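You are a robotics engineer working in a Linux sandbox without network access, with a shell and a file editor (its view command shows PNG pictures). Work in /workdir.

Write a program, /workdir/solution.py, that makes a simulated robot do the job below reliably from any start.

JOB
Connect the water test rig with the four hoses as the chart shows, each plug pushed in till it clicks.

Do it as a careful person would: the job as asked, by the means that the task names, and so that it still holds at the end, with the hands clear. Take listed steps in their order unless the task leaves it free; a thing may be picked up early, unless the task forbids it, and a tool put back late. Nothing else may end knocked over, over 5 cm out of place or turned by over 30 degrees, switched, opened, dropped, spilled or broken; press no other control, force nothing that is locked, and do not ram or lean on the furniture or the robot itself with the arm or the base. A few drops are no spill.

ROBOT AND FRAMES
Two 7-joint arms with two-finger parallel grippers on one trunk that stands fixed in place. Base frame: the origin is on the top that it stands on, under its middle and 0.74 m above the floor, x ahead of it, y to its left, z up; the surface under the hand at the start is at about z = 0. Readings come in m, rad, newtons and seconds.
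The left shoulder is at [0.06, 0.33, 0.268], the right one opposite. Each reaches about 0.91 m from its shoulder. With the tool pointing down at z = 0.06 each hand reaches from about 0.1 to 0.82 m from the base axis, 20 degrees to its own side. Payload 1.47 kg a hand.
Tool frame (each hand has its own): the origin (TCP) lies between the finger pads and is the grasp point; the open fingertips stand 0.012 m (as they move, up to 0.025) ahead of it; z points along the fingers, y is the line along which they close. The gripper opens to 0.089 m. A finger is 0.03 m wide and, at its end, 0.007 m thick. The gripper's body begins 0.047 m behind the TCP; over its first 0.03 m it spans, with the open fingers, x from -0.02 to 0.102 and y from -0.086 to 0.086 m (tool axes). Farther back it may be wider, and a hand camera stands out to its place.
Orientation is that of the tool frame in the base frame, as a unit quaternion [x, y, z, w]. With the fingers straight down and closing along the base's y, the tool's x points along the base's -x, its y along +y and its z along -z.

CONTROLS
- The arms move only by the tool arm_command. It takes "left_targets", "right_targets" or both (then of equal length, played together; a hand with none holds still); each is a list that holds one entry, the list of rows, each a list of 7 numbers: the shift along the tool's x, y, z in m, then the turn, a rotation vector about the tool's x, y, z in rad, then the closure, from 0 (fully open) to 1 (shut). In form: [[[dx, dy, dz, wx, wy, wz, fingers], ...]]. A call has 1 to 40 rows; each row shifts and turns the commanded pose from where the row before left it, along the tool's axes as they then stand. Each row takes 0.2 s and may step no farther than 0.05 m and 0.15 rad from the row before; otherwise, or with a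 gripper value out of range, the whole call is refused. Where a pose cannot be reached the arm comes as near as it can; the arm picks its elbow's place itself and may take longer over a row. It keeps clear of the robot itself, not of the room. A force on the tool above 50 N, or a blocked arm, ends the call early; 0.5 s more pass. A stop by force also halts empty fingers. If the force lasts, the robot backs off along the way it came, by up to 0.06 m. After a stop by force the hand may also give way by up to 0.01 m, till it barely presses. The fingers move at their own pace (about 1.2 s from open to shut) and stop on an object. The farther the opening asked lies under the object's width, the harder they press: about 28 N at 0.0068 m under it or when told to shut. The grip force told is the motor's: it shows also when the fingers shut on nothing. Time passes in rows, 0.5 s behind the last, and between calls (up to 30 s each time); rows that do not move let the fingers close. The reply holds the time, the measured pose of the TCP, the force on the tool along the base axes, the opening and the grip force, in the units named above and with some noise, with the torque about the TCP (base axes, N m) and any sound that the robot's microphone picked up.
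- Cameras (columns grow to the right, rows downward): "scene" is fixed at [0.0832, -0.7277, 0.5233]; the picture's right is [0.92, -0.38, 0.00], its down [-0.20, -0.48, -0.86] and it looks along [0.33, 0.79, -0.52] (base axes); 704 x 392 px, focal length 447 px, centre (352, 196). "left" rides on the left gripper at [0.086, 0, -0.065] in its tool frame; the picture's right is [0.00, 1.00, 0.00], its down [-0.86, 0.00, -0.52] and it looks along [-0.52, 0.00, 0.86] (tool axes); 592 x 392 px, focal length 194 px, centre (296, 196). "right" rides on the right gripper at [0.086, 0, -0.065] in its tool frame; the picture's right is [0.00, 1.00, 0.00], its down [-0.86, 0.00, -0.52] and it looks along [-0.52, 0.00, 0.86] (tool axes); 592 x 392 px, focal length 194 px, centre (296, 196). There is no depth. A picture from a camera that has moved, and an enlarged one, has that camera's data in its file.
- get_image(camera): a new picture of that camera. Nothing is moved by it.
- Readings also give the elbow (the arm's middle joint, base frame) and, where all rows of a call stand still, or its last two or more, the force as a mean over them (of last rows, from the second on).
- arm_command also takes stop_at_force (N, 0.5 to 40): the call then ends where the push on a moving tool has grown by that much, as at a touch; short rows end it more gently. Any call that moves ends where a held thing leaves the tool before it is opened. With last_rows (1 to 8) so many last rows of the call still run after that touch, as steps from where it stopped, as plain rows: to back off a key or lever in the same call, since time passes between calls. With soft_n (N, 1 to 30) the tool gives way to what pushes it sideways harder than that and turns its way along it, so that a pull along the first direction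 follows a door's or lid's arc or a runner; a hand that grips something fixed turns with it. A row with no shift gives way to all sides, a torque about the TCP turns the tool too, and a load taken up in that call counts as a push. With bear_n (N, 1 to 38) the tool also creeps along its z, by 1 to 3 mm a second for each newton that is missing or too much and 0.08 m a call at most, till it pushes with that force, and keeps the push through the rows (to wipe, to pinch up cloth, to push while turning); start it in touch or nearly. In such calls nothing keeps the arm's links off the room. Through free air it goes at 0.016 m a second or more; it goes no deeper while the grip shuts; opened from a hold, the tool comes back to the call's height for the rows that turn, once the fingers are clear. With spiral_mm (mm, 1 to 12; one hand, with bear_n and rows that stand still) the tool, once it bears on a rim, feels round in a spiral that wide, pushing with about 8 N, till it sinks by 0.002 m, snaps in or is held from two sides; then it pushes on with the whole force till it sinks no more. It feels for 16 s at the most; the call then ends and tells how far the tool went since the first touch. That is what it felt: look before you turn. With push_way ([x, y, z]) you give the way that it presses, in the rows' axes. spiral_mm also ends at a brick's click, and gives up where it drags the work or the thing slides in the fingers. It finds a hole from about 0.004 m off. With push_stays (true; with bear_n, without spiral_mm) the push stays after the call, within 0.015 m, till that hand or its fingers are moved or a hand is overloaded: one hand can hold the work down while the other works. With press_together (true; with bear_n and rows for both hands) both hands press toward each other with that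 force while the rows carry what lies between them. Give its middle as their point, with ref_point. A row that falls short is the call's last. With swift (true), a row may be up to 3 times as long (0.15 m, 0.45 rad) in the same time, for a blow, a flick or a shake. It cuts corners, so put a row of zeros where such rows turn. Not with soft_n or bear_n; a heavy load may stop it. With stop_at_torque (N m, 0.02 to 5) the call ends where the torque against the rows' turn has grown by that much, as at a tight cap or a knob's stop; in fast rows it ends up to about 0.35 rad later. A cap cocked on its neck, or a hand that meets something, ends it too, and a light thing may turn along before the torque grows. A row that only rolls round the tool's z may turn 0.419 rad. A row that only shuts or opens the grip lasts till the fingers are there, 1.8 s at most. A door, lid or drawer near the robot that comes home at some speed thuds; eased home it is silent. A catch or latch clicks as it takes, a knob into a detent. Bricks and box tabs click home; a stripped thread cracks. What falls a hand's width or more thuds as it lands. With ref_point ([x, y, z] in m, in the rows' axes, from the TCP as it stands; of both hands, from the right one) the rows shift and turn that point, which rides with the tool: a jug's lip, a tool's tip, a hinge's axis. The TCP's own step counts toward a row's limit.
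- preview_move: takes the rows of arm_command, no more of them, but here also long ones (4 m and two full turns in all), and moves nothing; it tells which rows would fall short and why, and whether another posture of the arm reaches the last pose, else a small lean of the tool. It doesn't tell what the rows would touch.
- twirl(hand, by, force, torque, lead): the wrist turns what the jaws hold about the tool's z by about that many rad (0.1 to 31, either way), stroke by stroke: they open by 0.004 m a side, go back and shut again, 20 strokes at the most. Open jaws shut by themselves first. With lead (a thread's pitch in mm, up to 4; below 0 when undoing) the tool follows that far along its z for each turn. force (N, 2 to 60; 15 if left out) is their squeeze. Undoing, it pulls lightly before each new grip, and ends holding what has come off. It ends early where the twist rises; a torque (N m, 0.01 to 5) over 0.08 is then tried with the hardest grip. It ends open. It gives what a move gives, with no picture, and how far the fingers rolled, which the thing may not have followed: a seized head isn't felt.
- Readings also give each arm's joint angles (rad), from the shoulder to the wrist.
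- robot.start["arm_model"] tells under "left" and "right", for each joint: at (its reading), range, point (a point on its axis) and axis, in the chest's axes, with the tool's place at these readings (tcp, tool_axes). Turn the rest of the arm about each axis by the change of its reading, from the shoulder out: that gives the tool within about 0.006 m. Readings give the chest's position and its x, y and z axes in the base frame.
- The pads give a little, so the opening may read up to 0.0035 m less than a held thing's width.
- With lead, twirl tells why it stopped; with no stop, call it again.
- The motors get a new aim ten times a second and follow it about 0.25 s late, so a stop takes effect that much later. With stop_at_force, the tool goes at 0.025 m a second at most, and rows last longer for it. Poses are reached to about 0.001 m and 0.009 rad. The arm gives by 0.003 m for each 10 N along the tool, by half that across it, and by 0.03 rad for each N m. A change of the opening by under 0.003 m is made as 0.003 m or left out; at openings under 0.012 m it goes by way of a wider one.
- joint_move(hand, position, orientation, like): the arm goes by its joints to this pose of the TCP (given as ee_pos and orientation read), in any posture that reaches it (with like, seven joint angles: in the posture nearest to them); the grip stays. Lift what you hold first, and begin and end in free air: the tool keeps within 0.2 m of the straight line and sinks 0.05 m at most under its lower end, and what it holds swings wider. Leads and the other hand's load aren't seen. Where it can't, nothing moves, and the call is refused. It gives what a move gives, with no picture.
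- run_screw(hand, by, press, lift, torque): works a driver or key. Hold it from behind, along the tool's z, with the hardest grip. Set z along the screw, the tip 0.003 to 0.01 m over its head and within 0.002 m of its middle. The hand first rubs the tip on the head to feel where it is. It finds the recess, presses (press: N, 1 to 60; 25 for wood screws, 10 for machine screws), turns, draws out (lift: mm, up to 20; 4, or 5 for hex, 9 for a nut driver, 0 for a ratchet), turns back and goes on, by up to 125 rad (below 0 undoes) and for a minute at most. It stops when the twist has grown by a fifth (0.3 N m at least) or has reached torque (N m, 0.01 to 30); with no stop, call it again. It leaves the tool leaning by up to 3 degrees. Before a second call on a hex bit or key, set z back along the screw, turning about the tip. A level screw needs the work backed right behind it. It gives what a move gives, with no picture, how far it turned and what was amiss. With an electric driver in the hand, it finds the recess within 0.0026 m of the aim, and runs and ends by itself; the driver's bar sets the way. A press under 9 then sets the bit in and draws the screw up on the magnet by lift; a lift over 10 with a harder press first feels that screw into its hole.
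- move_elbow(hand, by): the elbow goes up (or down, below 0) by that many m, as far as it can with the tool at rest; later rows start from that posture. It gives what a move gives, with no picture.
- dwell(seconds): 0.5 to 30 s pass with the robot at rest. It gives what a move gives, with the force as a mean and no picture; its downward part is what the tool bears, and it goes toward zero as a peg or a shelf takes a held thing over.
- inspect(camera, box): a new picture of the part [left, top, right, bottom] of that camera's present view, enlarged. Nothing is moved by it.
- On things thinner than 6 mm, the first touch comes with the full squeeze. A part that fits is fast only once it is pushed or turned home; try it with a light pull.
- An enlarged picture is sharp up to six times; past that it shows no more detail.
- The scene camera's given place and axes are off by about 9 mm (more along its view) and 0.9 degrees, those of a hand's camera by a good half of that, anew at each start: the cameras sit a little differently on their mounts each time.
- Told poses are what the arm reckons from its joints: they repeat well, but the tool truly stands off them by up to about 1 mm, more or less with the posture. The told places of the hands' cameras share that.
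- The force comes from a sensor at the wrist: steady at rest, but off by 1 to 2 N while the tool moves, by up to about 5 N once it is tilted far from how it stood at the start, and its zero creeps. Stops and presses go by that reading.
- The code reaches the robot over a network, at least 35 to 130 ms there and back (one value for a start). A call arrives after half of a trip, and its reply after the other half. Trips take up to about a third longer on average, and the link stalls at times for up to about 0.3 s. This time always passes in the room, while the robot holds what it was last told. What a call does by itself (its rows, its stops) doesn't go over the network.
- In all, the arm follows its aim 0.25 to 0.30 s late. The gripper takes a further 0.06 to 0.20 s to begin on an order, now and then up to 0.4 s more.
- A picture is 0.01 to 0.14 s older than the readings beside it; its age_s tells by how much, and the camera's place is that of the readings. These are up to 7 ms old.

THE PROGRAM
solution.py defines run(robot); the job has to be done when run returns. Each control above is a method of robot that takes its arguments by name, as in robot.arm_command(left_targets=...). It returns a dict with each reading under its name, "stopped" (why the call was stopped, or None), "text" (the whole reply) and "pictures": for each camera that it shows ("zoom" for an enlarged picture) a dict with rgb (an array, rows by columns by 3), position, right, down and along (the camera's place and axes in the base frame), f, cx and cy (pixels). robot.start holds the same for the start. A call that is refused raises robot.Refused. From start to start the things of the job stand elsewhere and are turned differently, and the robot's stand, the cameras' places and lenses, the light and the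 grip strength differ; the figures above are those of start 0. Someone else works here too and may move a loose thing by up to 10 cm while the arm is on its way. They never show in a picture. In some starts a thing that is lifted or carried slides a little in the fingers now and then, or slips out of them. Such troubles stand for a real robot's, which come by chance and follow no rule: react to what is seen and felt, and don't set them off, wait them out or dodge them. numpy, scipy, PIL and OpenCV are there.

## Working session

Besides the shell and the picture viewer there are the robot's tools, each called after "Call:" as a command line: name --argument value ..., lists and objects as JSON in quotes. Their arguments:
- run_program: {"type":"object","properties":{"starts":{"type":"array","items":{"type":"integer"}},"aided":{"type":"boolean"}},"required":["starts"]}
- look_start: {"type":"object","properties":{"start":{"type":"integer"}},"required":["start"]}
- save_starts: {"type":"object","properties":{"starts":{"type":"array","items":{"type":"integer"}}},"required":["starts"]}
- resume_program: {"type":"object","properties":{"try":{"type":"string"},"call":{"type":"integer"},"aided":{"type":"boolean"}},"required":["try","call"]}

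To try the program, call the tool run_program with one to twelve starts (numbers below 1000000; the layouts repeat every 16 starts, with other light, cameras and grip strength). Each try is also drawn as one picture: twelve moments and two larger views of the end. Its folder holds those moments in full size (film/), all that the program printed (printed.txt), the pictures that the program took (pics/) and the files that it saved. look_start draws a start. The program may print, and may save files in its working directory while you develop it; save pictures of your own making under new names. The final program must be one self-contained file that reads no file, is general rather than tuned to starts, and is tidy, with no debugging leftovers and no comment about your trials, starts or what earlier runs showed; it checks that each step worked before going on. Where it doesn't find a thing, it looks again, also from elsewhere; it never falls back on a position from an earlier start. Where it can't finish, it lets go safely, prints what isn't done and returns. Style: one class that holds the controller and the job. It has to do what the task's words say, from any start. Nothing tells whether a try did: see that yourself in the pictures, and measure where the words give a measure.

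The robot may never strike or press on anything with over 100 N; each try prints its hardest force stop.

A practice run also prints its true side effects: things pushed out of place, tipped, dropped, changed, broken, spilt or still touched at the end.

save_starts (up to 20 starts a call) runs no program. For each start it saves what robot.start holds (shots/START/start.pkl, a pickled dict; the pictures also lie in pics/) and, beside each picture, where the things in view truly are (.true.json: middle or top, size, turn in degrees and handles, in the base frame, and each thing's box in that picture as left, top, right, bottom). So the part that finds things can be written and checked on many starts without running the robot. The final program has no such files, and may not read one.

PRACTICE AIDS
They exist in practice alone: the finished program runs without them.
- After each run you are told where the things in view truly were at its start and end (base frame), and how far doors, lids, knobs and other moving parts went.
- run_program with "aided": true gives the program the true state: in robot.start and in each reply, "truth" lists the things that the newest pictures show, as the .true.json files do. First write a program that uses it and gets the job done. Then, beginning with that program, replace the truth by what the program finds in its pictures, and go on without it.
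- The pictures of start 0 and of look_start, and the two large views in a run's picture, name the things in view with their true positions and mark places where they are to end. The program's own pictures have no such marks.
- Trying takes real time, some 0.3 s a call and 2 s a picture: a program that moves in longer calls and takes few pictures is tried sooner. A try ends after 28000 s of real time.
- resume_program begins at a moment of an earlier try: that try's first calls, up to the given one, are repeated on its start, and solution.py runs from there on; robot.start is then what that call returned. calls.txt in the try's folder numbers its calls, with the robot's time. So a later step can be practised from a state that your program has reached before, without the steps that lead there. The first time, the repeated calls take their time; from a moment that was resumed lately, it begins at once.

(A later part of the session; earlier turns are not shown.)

Call:
resume_program --try "028_start44" --call 293

```text
start 44: the program ran to its end; ended at 478 s after 51 calls; force stops 0; side effects: none; picture: runs/030_start44/film.png
truly, at the start (base frame, m): blue hose middle [0.34, -0.097, 0.006]; blue hose plug middle [0.283, 0.117, 0.008], turned -163.0 degrees; blue hose plug middle [0.345, -0.32, 0.007], turned 175.0 degrees; green hose middle [0.209, -0.111, 0.004]; green hose plug middle [0.161, 0.108, 0.008], turned -166.0 degrees; green hose plug middle [0.257, -0.331, 0.008], turned -169.0 degrees; yellow hose middle [0.327, 0.008, 0.007]; yellow hose plug middle [0.351, 0.231, 0.007], turned 174.0 degrees; yellow hose plug middle [0.306, -0.216, 0.007], turned 179.0 degrees; red hose middle [0.278, -0.075, 0.004]; red hose plug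 middle [0.249, 0.147, 0.008], turned 1.0 degrees; red hose plug middle [0.306, -0.298, 0.008], turned 12.0 degrees; hose chart middle [0.598, -0.035, 0.133], turned -89.0 degrees; display module middle [0.307, -0.447, 0.015], turned -90.0 degrees; blue button middle [0.243, -0.42, 0.019], turned -90.0 degrees; panel key rack middle [0.271, -0.465, 0.004], turned -90.0 degrees
truly, at the end (base frame, m): blue hose middle [0.204, -0.022, 0.006]; blue hose plug middle [0.174, 0.198, 0.008], turned -178.0 degrees; blue hose plug middle [0.288, -0.226, 0.009], turned -35.0 degrees; green hose middle [0.202, -0.119, 0.004]; green hose plug middle [0.161, 0.101, 0.008], turned -171.0 degrees; green hose plug middle [0.259, -0.336, 0.008], turned -170.0 degrees; yellow hose middle [0.274, -0.095, 0.018]; yellow hose plug middle [0.365, 0.052, 0.038], turned 95.0 degrees; yellow hose plug middle [0.365, -0.237, 0.038], turned -102.0 degrees; red hose middle [0.252, -0.232, 0.02]; red hose plug middle [0.365, -0.158, 0.038], turned 88.0 degrees; red hose plug middle [0.365, -0.308, 0.038], turned 179.0 degrees; hose chart middle [0.598, -0.035, 0.133], turned -89.0 degrees; blue button middle [0.243, -0.42, 0.019], turned -90.0 degrees; display module middle [0.307, -0.447, 0.015], turned -90.0 degrees; red button middle [0.243, -0.465, 0.019], turned -90.0 degrees
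```

```bash
cd /workdir && ALL=1 python3 tr.py 030_start44; grep 'fit' runs/030_start44/trace.txt
```

```text
== 030_start44
0 blue [306 87 98] S0 L c8.7 @8 FAIL the plug is not where it was
 1 blue [305 88 98] S0 lean0.07 Lf c9.5 @24 h-19,13 nomouth FAIL the plug does not sit well in the fingers thud
    table fit [-1.6 -4.8 -4.5] yaw -0.1 tilt -1.6 score 0.39 share 0.33
   table fit [-0.9 -1.3  0.9] yaw 10.3 tilt 9.1 score 0.40 share 0.50
   hand fit [-18.8  -0.7  12.9] tilt -3.9 score 0.41 mouth None 
```

```bash
cd /workdir && ls && cat mk.sh && wc -l lib.py job.py && cat lib.py
```

```text
base.py
bd.py
c2.py
core.py
core_old.py
dev.py
dev_old.py
ex.py
f2.py
f3.py
f4.py
f5.py
job.py
job_v3.py
k2.py
kin.py
lib.py
lib_v3.py
mk.sh
o1.py
o2.py
ord.py
pics
rep.py
rt.sh
runs
s1.py
sheet.py
shots
solution.py
start0
t1.py
t2.py
t3.json
t3.py
t4.json
t4.py
t5.py
tail.py
top00.jpg
tops.py
tr.py
tr.sh
v
#!/bin/bash
cat lib.py job.py > core.py; cat core.py ${1:-t1.py} tail.py > solution.py; python3 -c "import solution"
  491 lib.py
  622 job.py
 1113 total
"""Connects the water test rig with four hoses as its chart shows."""
from collections import Counter, namedtuple
from itertools import combinations, product
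from types import SimpleNamespace

import cv2
import numpy as np
from scipy import ndimage, sparse
from scipy.optimize import least_squares
from scipy.sparse.csgraph import dijkstra
from scipy.spatial import cKDTree
from scipy.spatial.transform import Rotation

X, Y, Z = np.eye(3)
HUES = {"red": (2.0, 16.0), "yellow": (46.0, 16.0), "green": (135.0, 35.0), "blue": (215.0, 28.0)}

SOCKETS = 8
SOCKET_HEIGHT = 0.038
RING_RADIUS = 0.0115
MOUTH_RADIUS = 0.0062
BLOCK_HEIGHT = 0.06
BOARD_HEIGHT = 0.03
PLUG_RADIUS = 0.0075
HOSE_RADIUS = 0.003
HOSE_SPAN = 0.385  # from a socket to where the other plug of its hose comes to lie
LOOP_DEPTH = 0.21  # how far a connected hose stands out from the rig
TIP = 0.0226  # from a plug's middle to the tip of its pin
SEAT = 0.0105  # from a seated plug's middle to the socket's mouth

FULL_GAP = 0.0888
GAP = 0.021  # the opening with which the fingers come down round a plug
FINGER_END = 0.0252  # from the TCP to the end of the nearly shut fingers
GRIP_DEPTH = 0.0185  # from the TCP down to a held plug's axis
GRIP_BACK = 0.0095  # from the TCP forward to a held plug's middle
HOVER = 0.09
GIVE = np.array([0.0005, 0.0001, 0.0003])  # about how far the arm yields for each newton
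# The ways to take a plug: how far the fingers slide along it before they shut, and how far the hand leans aside.
GRASPS = tuple(product((0, 0.02, -0.02, 0.035, -0.035, 0.05, -0.05), (0, 0.07, -0.07, 0.22, -0.22))) + (
    (0, 0.3), (0, -0.3))
# The ways to shift a hose that is plugged in at one end, and one that is not: centimetres drawn, and angle swung.
HELD_SHIFTS = tuple(product((0, 4, 8), (0, 0.15, 0.3)))[1:] + ((0, -0.15), (0, -0.3))
FREE_SHIFTS = ((4, 0), (7, 0), (10, 0), (13, 0), (-5, 0), (-9, 0), (0, 0.12), (4, 0.12))
WRISTS = (0.0, 0.4, -2.35, -2.6, -2.1)
# Distance from the rig, way to the arm's own side, height, yaw, pitch and roll.
CALIBRATION_POSES = ((0.09, 0.00, 0.15, 0.0, 0.45, 0.0), (0.07, -0.03, 0.10, -0.5, 0.15, 0.0),
                     (0.06, 0.03, 0.12, 0.1, 0.1, 0.45), (0.07, 0.11, 0.10, 0.7, 0.15, 0.0),
                     (0.03, 0.13, 0.11, 0.05, 0.0, -0.1))
# The points that the map of the table shows, 1 mm to the pixel.
TABLE = np.dstack([*np.mgrid[-80:520, -600:600] / 1000, np.full((600, 1200), PLUG_RADIUS)])

View = namedtuple("View", "rgb f centre position axes")
Plug = namedtuple("Plug", "colour centre axis")
End = namedtuple("End", "colour socket line")
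# A plan with a goal shifts a hose: its plug then stands for the stretch of hose that is gripped.
Plan = namedtuple("Plan", "plug socket grasp goal arm wrist", defaults=(None, None, None))


# ---- geometry and cameras

def tool_axes(yaw=0.0, pitch=0.0, roll=0.0):
    """Tool orientation: fingers down, camera looking toward yaw; pitch leans the fingers that way."""
    return Rotation.from_euler("ZXY", [yaw, roll, -pitch]).as_matrix() @ np.diag([-1.0, 1.0, -1.0])


def unit(v):
    return v / np.linalg.norm(v, axis=-1, keepdims=True)


def wrap(angle):
    return (angle + np.pi) % (2 * np.pi) - np.pi


def yaw_of(direction):
    return np.arctan2(direction[1], direction[0])


def turn_between(a, b):
    return Rotation.from_matrix(a.T @ b).as_rotvec()


def grid(origin, row_step, column_step, rows, columns):
    return origin + np.arange(rows)[:, None, None] * row_step + np.arange(columns)[None, :, None] * column_step


def patch(along, across, step=0.0015):
    """Points that fill a rectangle and its mirror image, given in mm along a plug and across it."""
    along, across = (np.linspace(low, high, int((high - low) / 1000 / step) + 2) / 1000 for low, high in (along, across))
    return (along[:, None, None] * X + np.r_[across, -across][:, None] * Y).reshape(-1, 3)


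def view_of(picture):
    axes = np.array([picture["right"], picture["down"], picture["along"]], float).T
    centre = np.array([picture["cx"], picture["cy"]]) - 0.5
    return View(picture["rgb"], picture["f"], centre, np.array(picture["position"], float), axes)


def corrected(view, correction):
    """The view with its camera shifted and turned, both in the camera's axes."""
    return view._replace(position=view.position + view.axes @ correction[:3],
                         axes=view.axes @ Rotation.from_rotvec(correction[3:]).as_matrix())


def project(view, points):
    local = (np.asarray(points) - view.position) @ view.axes
    return view.centre + view.f * local[..., :2] / np.maximum(local[..., 2:], 1e-4)


def in_view(view, points):
    pixels = project(view, points)
    return np.all((pixels >= 0) & (pixels <= np.array(view.rgb.shape[1::-1]) - 1), axis=-1)


def mosaic(views, points):
    """The colours at a grid of points, from the last view that shows each, and which points are shown."""
    image = np.zeros(points.shape, np.uint8)
    seen = np.zeros(points.shape[:2], bool)
    for view in views:
        inside = in_view(view, points)
        image[inside] = cv2.remap(view.rgb, project(view, points).astype(np.float32), None, cv2.INTER_LINEAR)[inside]
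        seen |= inside
    return image, seen


def colour_masks(rgb):
    hue, saturation, value = cv2.split(cv2.cvtColor(rgb.astype(np.float32) / 255, cv2.COLOR_RGB2HSV))
    strong = (saturation > 0.34) & (value > 0.07)
    return {name: strong & (np.abs((hue - middle + 180) % 360 - 180) < width) for name, (middle, width) in HUES.items()}


# ---- seeing the rig

def roundness(rgb, seen, radius):
    """For each pixel, the share of the contrast in a disc round it that lies in concentric rings."""
    log = np.log(rgb.astype(np.float32) + 12)
    image = np.dstack([log.mean(2), 2 * (log[..., 0] - log[..., 2])])
    span = np.arange(-int(radius), int(radius) + 1)
    ring = np.floor(np.hypot(*np.meshgrid(span, span)) / radius * 14)
    disc = (ring < 14).astype(np.float32)
    mean = cv2.filter2D(image, -1, disc / disc.sum())
    total = (cv2.filter2D(image * image, -1, disc / disc.sum()) - mean * mean).sum(2)
    between = np.zeros_like(total)
    for index in np.unique(ring[ring < 14]):
        kernel = (ring == index).astype(np.float32)
        between += kernel.sum() / disc.sum() * ((cv2.filter2D(image, -1, kernel / kernel.sum()) - mean) ** 2).sum(2)
    whole = cv2.erode(seen.astype(np.uint8), disc.astype(np.uint8), borderValue=0)
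    return between / (total + 0.004) * whole


def socket_row(views):
    """Rough places of the sockets in pictures from one standpoint: round marks that stand in one line."""
    eye, step, marks = views[0].position, 0.0007, []
    for ahead in np.arange(0.28, 0.52, 0.02):
        points = grid(np.array([ahead, eye[1] + 0.42, SOCKET_HEIGHT + 0.032]), -step * Z, -step * Y, 92, 1200)
        score = roundness(*mosaic(views, points), RING_RADIUS / step)
        for row, column in np.argwhere((score == ndimage.maximum_filter(score, 31)) & (score > 0.6)):
            way = points[row, column] - eye
            marks.append((score[row, column], eye + way * (SOCKET_HEIGHT - eye[2]) / way[2]))
    places = []
    for _, place in sorted(marks, key=lambda mark: -mark[0]):
        if all(np.linalg.norm(place - known) > 0.02 for known in places):
            places.append(place)
    best = []
    for a, b in combinations(places, 2):
        across = np.cross(unit(b - a), Z)
        line = [place for place in places if abs((place - a) @ across) < 0.004]
        if abs(across[0]) > 0.9 and len(line) > len(best):
            best = line
    return best if len(best) >= 4 else []


def socket_near(view, place, inward, reach, radius):
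    """Where on the rig's face a picture shows the middle of a socket, within reach of a place, or None."""
    step, along = 0.00025, np.cross(inward, Z)
    half = int((reach + radius) / step)
    points = grid(place + half * step * (Z - along), -step * Z, step * along, 2 * half + 1, 2 * half + 1)
    score = roundness(*mosaic([view], points), radius / step)
    row, column = np.unravel_index(np.argmax(score), score.shape)
    near = score[row - 1:row + 2, column - 1:column + 2]
    if score[row, column] < 0.6 or near.min() <= 0:
        return None
    down, right = (0.5 * (s[0] - s[2]) / (s[0] - 2 * s[1] + s[2]) for s in (near[:, 1], near[1]))
    return points[row, column] + step * (right * along - down * Z)


def fit_camera(sights, correction, sockets):
    """Fits a camera's correction and a straight row of sockets to sightings. Also gives the typical miss."""
    def row(values):
        along = values[10:] - sockets[:, 1].mean()
        return np.c_[values[6] + values[7] * along, values[10:], values[8] + values[9] * along]

    def misses(values):
        places, result = row(values), []
        for view, index, pixel in sights:
            scale = np.linalg.norm(places[index] - view.position) / view.f
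            result.append(scale * (project(corrected(view, values[:6]), places[index]) - pixel))
        return np.r_[np.ravel(result) / 0.0002, values[:3] / 0.004, values[3:6] / 0.008,
                     (places - sockets)[:, :2].ravel() / 0.03, (places[:, 2] - SOCKET_HEIGHT) / 0.002]

    first = np.r_[correction, sockets[:, 0].mean(), 0.0, SOCKET_HEIGHT, 0.0, sockets[:, 1]]
    fit = least_squares(misses, first, loss="soft_l1", f_scale=2.0, x_scale=0.001)
    return fit.x[:6], row(fit.x), 0.0002 * np.median(np.abs(fit.fun[:max(2 * len(sights), 1)]))


def chart_order(view):
    """The colours of the chart's eight terminals from left to right, or None."""
    rgb, seen = mosaic([view], grid(np.array([0.58, view.position[1] + 0.5, 0.3]), -0.001 * Z, -0.001 * Y, 280, 1000))
    masks = colour_masks(rgb)
    labels = sum((index + 1) * mask.astype(int) for index, mask in enumerate(masks.values())) * seen
    columns, votes = np.arange(labels.shape[1]), Counter()
    for slope in np.linspace(-0.12, 0.12, 9):
        for row in range(labels.shape[0]):
            line = labels[np.clip(row + slope * (columns - 500), 0, labels.shape[0] - 1).astype(int), columns]
            runs = np.split(line, np.flatnonzero(np.diff(line)) + 1)
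            order = tuple(run[0] for run in runs if run[0] and 3 <= len(run) <= 22)
            for first in range(len(order) - SOCKETS + 1):
                if sorted(order[first:first + SOCKETS]) == [1, 1, 2, 2, 3, 3, 4, 4]:
                    votes[order[first:first + SOCKETS]] += 1
    if not votes or votes.most_common(1)[0][1] < 40:
        return None
    print('votes', [v for k, v in votes.most_common(3)])  #D
    return [list(masks)[index - 1] for index in votes.most_common(1)[0][0]]


# ---- seeing plugs and hoses

def plug_outline():
    """A plug's edges as seen from behind and above: way along it, toward the eye and across, for each edge.

    The first three (the barrel's front and rear and the hose's end) have the plug's colour on the same hand.
    """
    def arc(along, radius, span):
        angles = np.linspace(-span, span, 9)
        return np.c_[np.full(9, along), radius * np.cos(angles), radius * np.sin(angles)]

    def sides(first, last, thin, thick):
        return [np.c_[np.linspace(first, last, 9), np.zeros(9), side * np.linspace(thin, thick, 9)] for side in (1, -1)]

    return np.array([arc(11.1, 6.4, 1.2), arc(-14.45, 4.55, -1.4), arc(-22.3, 2.85, 1.4), arc(22.4, 2.75, 1.1),
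                     arc(-22.3, 3.8, 1.4), *sides(-11, 8, 7.0, 7.0), *sides(17.7, 21.7, 2.8, 2.8),
                     *sides(-21.2, -16.2, 3.9, 4.4)]) / 1000


def fit_plug(view, plug, shifts, turns):
    """Lays a plug's outline on a picture's edges. Shifts and turns are the likely errors of its centre and axis."""
    smooth = cv2.GaussianBlur(view.rgb.astype(np.float32), None, 1.0)
    hue, saturation, _ = cv2.split(cv2.cvtColor(smooth, cv2.COLOR_RGB2HSV))
    middle, width = HUES[plug.colour]
    own = np.exp(-(((hue - middle + 180) % 360 - 180) / (1.5 * width)) ** 2) * saturation
    log = np.log(smooth + 8)
    layers = np.dstack([log - 0.6 * log.mean(2, keepdims=True), own])
    outline, spread = plug_outline(), len(shifts)
    scale = view.f / np.linalg.norm(plug.centre - view.position)

    def placed(errors):
        return plug.centre + errors[..., :spread] @ shifts, unit(plug.axis + errors[..., spread:] @ turns)

    def contrast(errors, image, reach):
        centres, axes = placed(errors)
        across = unit(np.cross(axes, view.position - centres))
        frames = np.stack([axes, np.cross(across, axes), across], 1)
        pixels = project(view, centres[:, None, None] + outline @ frames[:, None])
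        normals = unit(np.gradient(pixels, axis=2))[..., ::-1] * [reach, -reach]
        inner, outer = (cv2.remap(image, (pixels + sign * normals).reshape(len(errors), -1, 2).astype(np.float32), None,
                                  cv2.INTER_LINEAR, borderMode=cv2.BORDER_REPLICATE) for sign in (-1, 1))
        steps = (inner - outer).reshape(*pixels.shape[:3], 4).mean(2)
        edges = np.sqrt(np.linalg.norm(steps[..., :3], axis=-1)).mean(1)
        return edges + 0.6 * steps[:, :3, 3].mean(1) - 0.002 * (errors ** 2).sum(1)

    random = np.random.default_rng(0)
    errors = 1.3 * random.standard_normal((6000, spread + len(turns)))
    for reach in np.repeat([0.0009, 0.0006, 0.0004, 0.0003], 4) * scale:
        scores = contrast(errors, cv2.GaussianBlur(layers, None, 0.6 * reach), reach)
        best = errors[np.argsort(-scores)[:40]]
        pairs = best[random.integers(0, 40, (3, 600))]
        errors = np.vstack([best, pairs[0] + 0.5 * (pairs[1] - pairs[2]) + random.normal(0, 0.02, pairs[0].shape)])
    fit_plug.score = scores.max()  #D
    return Plug(plug.colour, *placed(best[:5].mean(0)))


def fill_holes(mask, largest):
    labels, _ = ndimage.label(~mask)
    return mask | (np.bincount(labels.ravel()) < largest)[labels]


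def barrel_share(view, plug):
    """How much of a plug's barrel, where it is wider than a hose, has the plug's colour in a picture."""
    across = unit(np.cross(plug.axis, view.position - plug.centre))
    colours, _ = mosaic([view], plug.centre + patch((-8, 8), (3.8, 5.5))[None] @ np.array([plug.axis, across, Z]))
    return colour_masks(colours)[plug.colour].mean()


def table_map(groups):
    """The table from above. Each group of views has one standpoint; the nearest one is used for each point."""
    image, nearest = np.zeros(TABLE.shape, np.uint8), np.full(TABLE.shape[:2], np.inf)
    for views in groups:
        rgb, seen = mosaic(views, TABLE)
        distance = np.where(seen, np.linalg.norm(TABLE - views[0].position, axis=-1), np.inf)
        image[distance < nearest] = rgb[distance < nearest]
        nearest = np.minimum(nearest, distance)
    return image


def at(image, points):
    """What a map of the table holds under some points."""
    cells = np.clip(np.round((points - TABLE[0, 0])[..., :2] * 1000), 0, np.array(image.shape) - 1).astype(int)
    return image[cells[..., 0], cells[..., 1]]


def brass_mask(rgb):
    """Where there is brass, or wood."""
    hue, saturation, _ = cv2.split(cv2.cvtColor(rgb.astype(np.float32), cv2.COLOR_RGB2HSV))
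    return ndimage.binary_closing((np.abs(hue - 40) < 22) & (saturation > 0.3), np.ones((3, 3)))


def likeness(own, brass, centres, yaws):
    """How much the map looks like a plug at these places: barrel, free flanks, steel ferrule, hose and brass pin."""
    turns = Rotation.from_euler("z", yaws[:, None]).as_matrix()
    parts = ((own, True, (-11, 8), (0, 5.5), 4), (own, False, (-10, 8), (10.5, 12), 1),
             (own, False, (-24, -19), (5.5, 7), 1), (own | brass, False, (16, 21), (5.5, 7), 1),
             (own, False, (-20, -18), (0, 2), 1), (own, True, (-33, -26), (0, 1.5), 1),
             (brass, True, (15, 21), (0, 1.5), 1), (own, False, (28, 36), (0, 1.5), 0.5))
    total = 0.0
    for mask, wanted, along, across, weight in parts:
        points = centres[:, None, None] + patch(along, across, 0.003) @ turns.transpose(0, 2, 1)
        total = total + weight * (at(mask, points) == wanted).mean(-1)
    return total / sum(part[-1] for part in parts)


def find_plugs(colour, own, brass):
    """The plugs in the map of one colour, the surest first."""
    solid = cv2.morphologyEx(own.astype(np.uint8), cv2.MORPH_CLOSE, np.ones((3, 3)))
    depth = cv2.GaussianBlur(cv2.distanceTransform(solid, cv2.DIST_L2, 5), None, 1.0)
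    yaws, found = np.arange(-np.pi, np.pi, 0.06), []
    peaks, count = ndimage.label((depth == ndimage.maximum_filter(depth, 15)) & (depth > 4.5) & (depth < 12))
    for cell in ndimage.maximum_position(depth, peaks, np.arange(1, count + 1)):
        centres = grid(TABLE[cell] - 0.009 * (X + Y), 0.0015 * X, 0.0015 * Y, 13, 13).reshape(-1, 3)
        centres = centres[at(depth, centres) > 3]
        scores = likeness(own, brass, centres, yaws)
        places, turns = np.nonzero(scores > scores.max() - 0.01)
        axis = unit(np.array([np.cos(yaws[turns]).mean(), np.sin(yaws[turns]).mean(), 0.0]))
        found.append((scores.max(), Plug(colour, centres[places].mean(0), axis)))
    plugs = []
    for score, plug in sorted(found, key=lambda entry: -entry[0]):
        if score > 0.87 and all(np.linalg.norm(plug.centre - other.centre) > 0.013 for other in plugs):
            plugs.append(plug)
            print('   plug', colour, '%.2f' % score, np.round(plug.centre[:2] * 1000), round(np.degrees(yaw_of(plug.axis))))  #D
    return plugs


def trace_hose(own, others, ends):
    """A hose's middle line from end to end, a point to the centimetre. Up to two of its ends may be given."""
    inner = ndimage.distance_transform_edt(own)
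    pieces, _ = ndimage.label(own)
    size = np.bincount(pieces.ravel(), own.ravel())[pieces][::2, ::2].ravel()
    points = TABLE[::2, ::2].reshape(-1, 3)
    tree = cKDTree(points)
    pairs = tree.query_pairs(0.003, output_type="ndarray")
    lengths = np.linalg.norm(points[pairs[:, 0]] - points[pairs[:, 1]], axis=1)
    gaps = np.where(own, 1e-6, np.where(ndimage.binary_dilation(others, iterations=2), 2.0, 12.0))

    def ways(toll, start):
        weights = lengths * toll[::2, ::2].ravel()[pairs].mean(1)
        graph = sparse.csr_matrix((weights, tuple(pairs.T)), shape=(len(points), len(points)))
        return dijkstra(graph, directed=False, indices=start, return_predecessors=True)

    def far_end(start):
        return np.argmax(np.where(size > 90, ways(1 + gaps, start)[0] - 1.3 * ways(gaps, start)[0], -np.inf))

    ends = [tree.query(end)[1] for end in ends] or [far_end(np.argmax(size))]
    path = [ends[1] if len(ends) > 1 else far_end(ends[0])]
    before = ways(gaps + 2 / (1 + inner), ends[0])[1]
    while path[-1] != ends[0]:
        path.append(before[path[-1]])
    line = ndimage.gaussian_filter1d(points[path[::-1]], 2.0, axis=0, mode="nearest")
    way = np.r_[0.0, np.cumsum(np.linalg.norm(np.diff(line, axis=0), axis=1))]
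    return np.array([np.interp(np.linspace(0, way[-1], int(way[-1] / 0.01) + 2), way, axis) for axis in line.T]).T


def stretch_of(end, steps):
    """The stretch of hose so many points from an end, in the form of a plug that lies there."""
    inside = max(steps, 0)
    axis = unit(end.line[max(inside - 1, 0)] - end.line[inside + 3])
    return Plug(end.colour, end.line[inside] + 0.01 * (inside - steps) * axis, axis)


def swung(plug, pivot, angle):
    turn = Rotation.from_euler("z", angle)
    return Plug(plug.colour, pivot + turn.apply(plug.centre - pivot), turn.apply(plug.axis))


# ---- hands and arms

def hand_points(gap):
    """Points on the underside of the hand, in the tool's frame."""
    levels = ((0, 0, 7, 15, 15), (6, 7, 14, 15, 15), (42, 14, 21, 18, 18), (50, 21, 30, 20, 20), (58, 30, 40, 20, 20))
    parts = [patch((-front, back), (500 * gap + inner, 500 * gap + outer), 0.004) + (FINGER_END - height / 1000) * Z
             for height, inner, outer, front, back in levels]
    return np.vstack(parts + [patch((-20, 102), (0, 60), 0.008) - 0.047 * Z])


def grasp_poses(plug, grasp=(0, 0)):
    """Where the hand comes down, and where it shuts on a plug. In between, the fingers push other hoses off it."""
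    slide, roll = grasp
    axes, place = tool_axes(yaw_of(plug.axis), 0.0, roll), plug.centre - GRIP_BACK * plug.axis
    place[2] = max(place[2] - 0.005, PLUG_RADIUS)
    place -= (GRIP_DEPTH + (GAP / 2 + 0.005) * abs(np.tan(roll))) * axes[:, 2]
    return [(place + slide * axes[:, 0], axes), (place, axes)]


def above(pose, height=HOVER):
    """The pose drawn back along the fingers to a height."""
    position, axes = pose
    return position + axes[:, 2] * (height - position[2]) / axes[2, 2], axes


def approach_poses(arm, pose):
    """From the arm's station to above a pose, turning by way of the forward direction."""
    position, axes = above(pose)
    half = (yaw_of(-axes[:, 0]) + yaw_of(-arm.station[1][:, 0])) / 2
    return [((arm.station[0] + position) / 2, tool_axes(half)), (position, axes)]


def shift_poses(stretch, goal):
    """From the grasp of a stretch of hose a little up, over to its goal, and down."""
    (start, axes), (finish, goal_axes) = grasp_poses(stretch)[1], grasp_poses(goal)[1]
    return [(start + 0.008 * Z, axes), (finish + 0.008 * Z, goal_axes), (finish + 0.002 * Z, goal_axes)]


def arm_of(name, start):
    """An arm's joints, its hand's camera (in the tool's frame), and the station from which it works."""
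    model, chest, side = start["arm_model"][name], np.array(start["chest position"]), 1.0 if name == "left" else -1.0
    view, axes = view_of(start["pictures"][name]), Rotation.from_quat(start[f"{name}_orientation"]).as_matrix()
    return SimpleNamespace(
        name=name, side=side, zero=np.array(model["at"]), limits=np.array(model["range"]),
        points=np.array(model["point"]) + chest, directions=unit(np.array(model["axis"])),
        tcp=np.array(model["tcp"]) + chest, tool=np.array(model["tool_axes"]).T,
        camera=view._replace(position=(view.position - start[f"{name}_ee_pos"]) @ axes, axes=axes.T @ view.axes),
        correction=np.zeros(6), sockets=None, station=(np.array([0.19, side * 0.11, 0.12]), tool_axes(side * 0.6)), closure=0.0)


def way_left(arm, joints, position, axes):
    """At some joint angles: what is left of the way to a pose, how the joints move the tool, and the elbow's place."""
    turned, shift, points, directions = np.eye(3), np.zeros(3), [], []
    turns = Rotation.from_rotvec(arm.directions * (joints - arm.zero)[:, None]).as_matrix()
    for point, direction, turn in zip(arm.points, arm.directions, turns):
        points.append(turned @ point + shift)
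        directions.append(turned @ direction)
        shift, turned = shift + turned @ (point - turn @ point), turned @ turn
    tcp, tool = turned @ arm.tcp + shift, turned @ arm.tool
    jacobian = np.hstack([np.cross(directions, tcp - points), directions]).T
    return np.r_[position - tcp, tool @ turn_between(tool, axes)], jacobian, points[3]


def posture(arm, position, axes, wrist):
    """Joint angles for a pose, with the elbow up and the forearm's roll (wrist) given."""
    bearing = yaw_of(position - arm.points[0])
    lead = arm.side * (yaw_of(-axes[:, 0]) - bearing)
    if abs(wrist) < np.pi / 2:
        joints = np.array([-arm.side * bearing, 0.0, 0.0, 2.4, 0.0, 0.8, lead - np.pi])
    else:
        joints = np.array([-arm.side * bearing - 1.6, -0.8, 1.3, 2.7, wrist, -1.0, lead - 1.1])
    for _ in range(40):
        error, jacobian, _ = way_left(arm, joints, position, axes)
        error, jacobian = np.r_[error, wrist - joints[4]], np.vstack([jacobian, np.eye(7)[4]])
        if np.abs(error).max() < 5e-4:
            break
        step = np.linalg.solve(jacobian.T @ jacobian + 1e-5 * np.eye(7), jacobian.T @ error)
        joints = joints + step * min(1.0, 0.4 / np.abs(step).max())
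    return np.r_[joints[:6], wrap(joints[6])]


def reaches(arm, wrist, poses):
    """Whether an arm can go from its station through some poses, its joints in range and its elbow up and tucked in."""
    places = np.array([position for position, _ in poses])
    if np.linalg.norm((places - arm.points[0])[:, :2], axis=1).min() < 0.152 or (arm.side * places[:, 1]).min() < -0.18:
        return False
    joints, poses = posture(arm, *arm.station, wrist), [arm.station] + approach_poses(arm, poses[0]) + poses
    for (start, axes), (goal, goal_axes) in zip(poses, poses[1:]):
        rotation = turn_between(axes, goal_axes)
        count = int(max(np.linalg.norm(goal - start) / 0.015, np.linalg.norm(rotation) / 0.15)) + 1
        for share in np.arange(1, count + 1) / count:
            error, jacobian, elbow = way_left(arm, joints, start + share * (goal - start),
                                              axes @ Rotation.from_rotvec(share * rotation).as_matrix())
            joints = joints + jacobian.T @ np.linalg.solve(jacobian @ jacobian.T + 1e-6 * np.eye(6), error)
            room = np.minimum(joints - arm.limits[:, 0], arm.limits[:, 1] - joints)
            folded = wrist < 0 and joints[3] > 2.8 + 0.18 * max(joints[4] + 2.5, 0)
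            if folded or room.min() < 0.03 or joints[3] < 0.8 or arm.side * elbow[1] > 0.47 or elbow[2] < 0.33:
                return False
    return True
```

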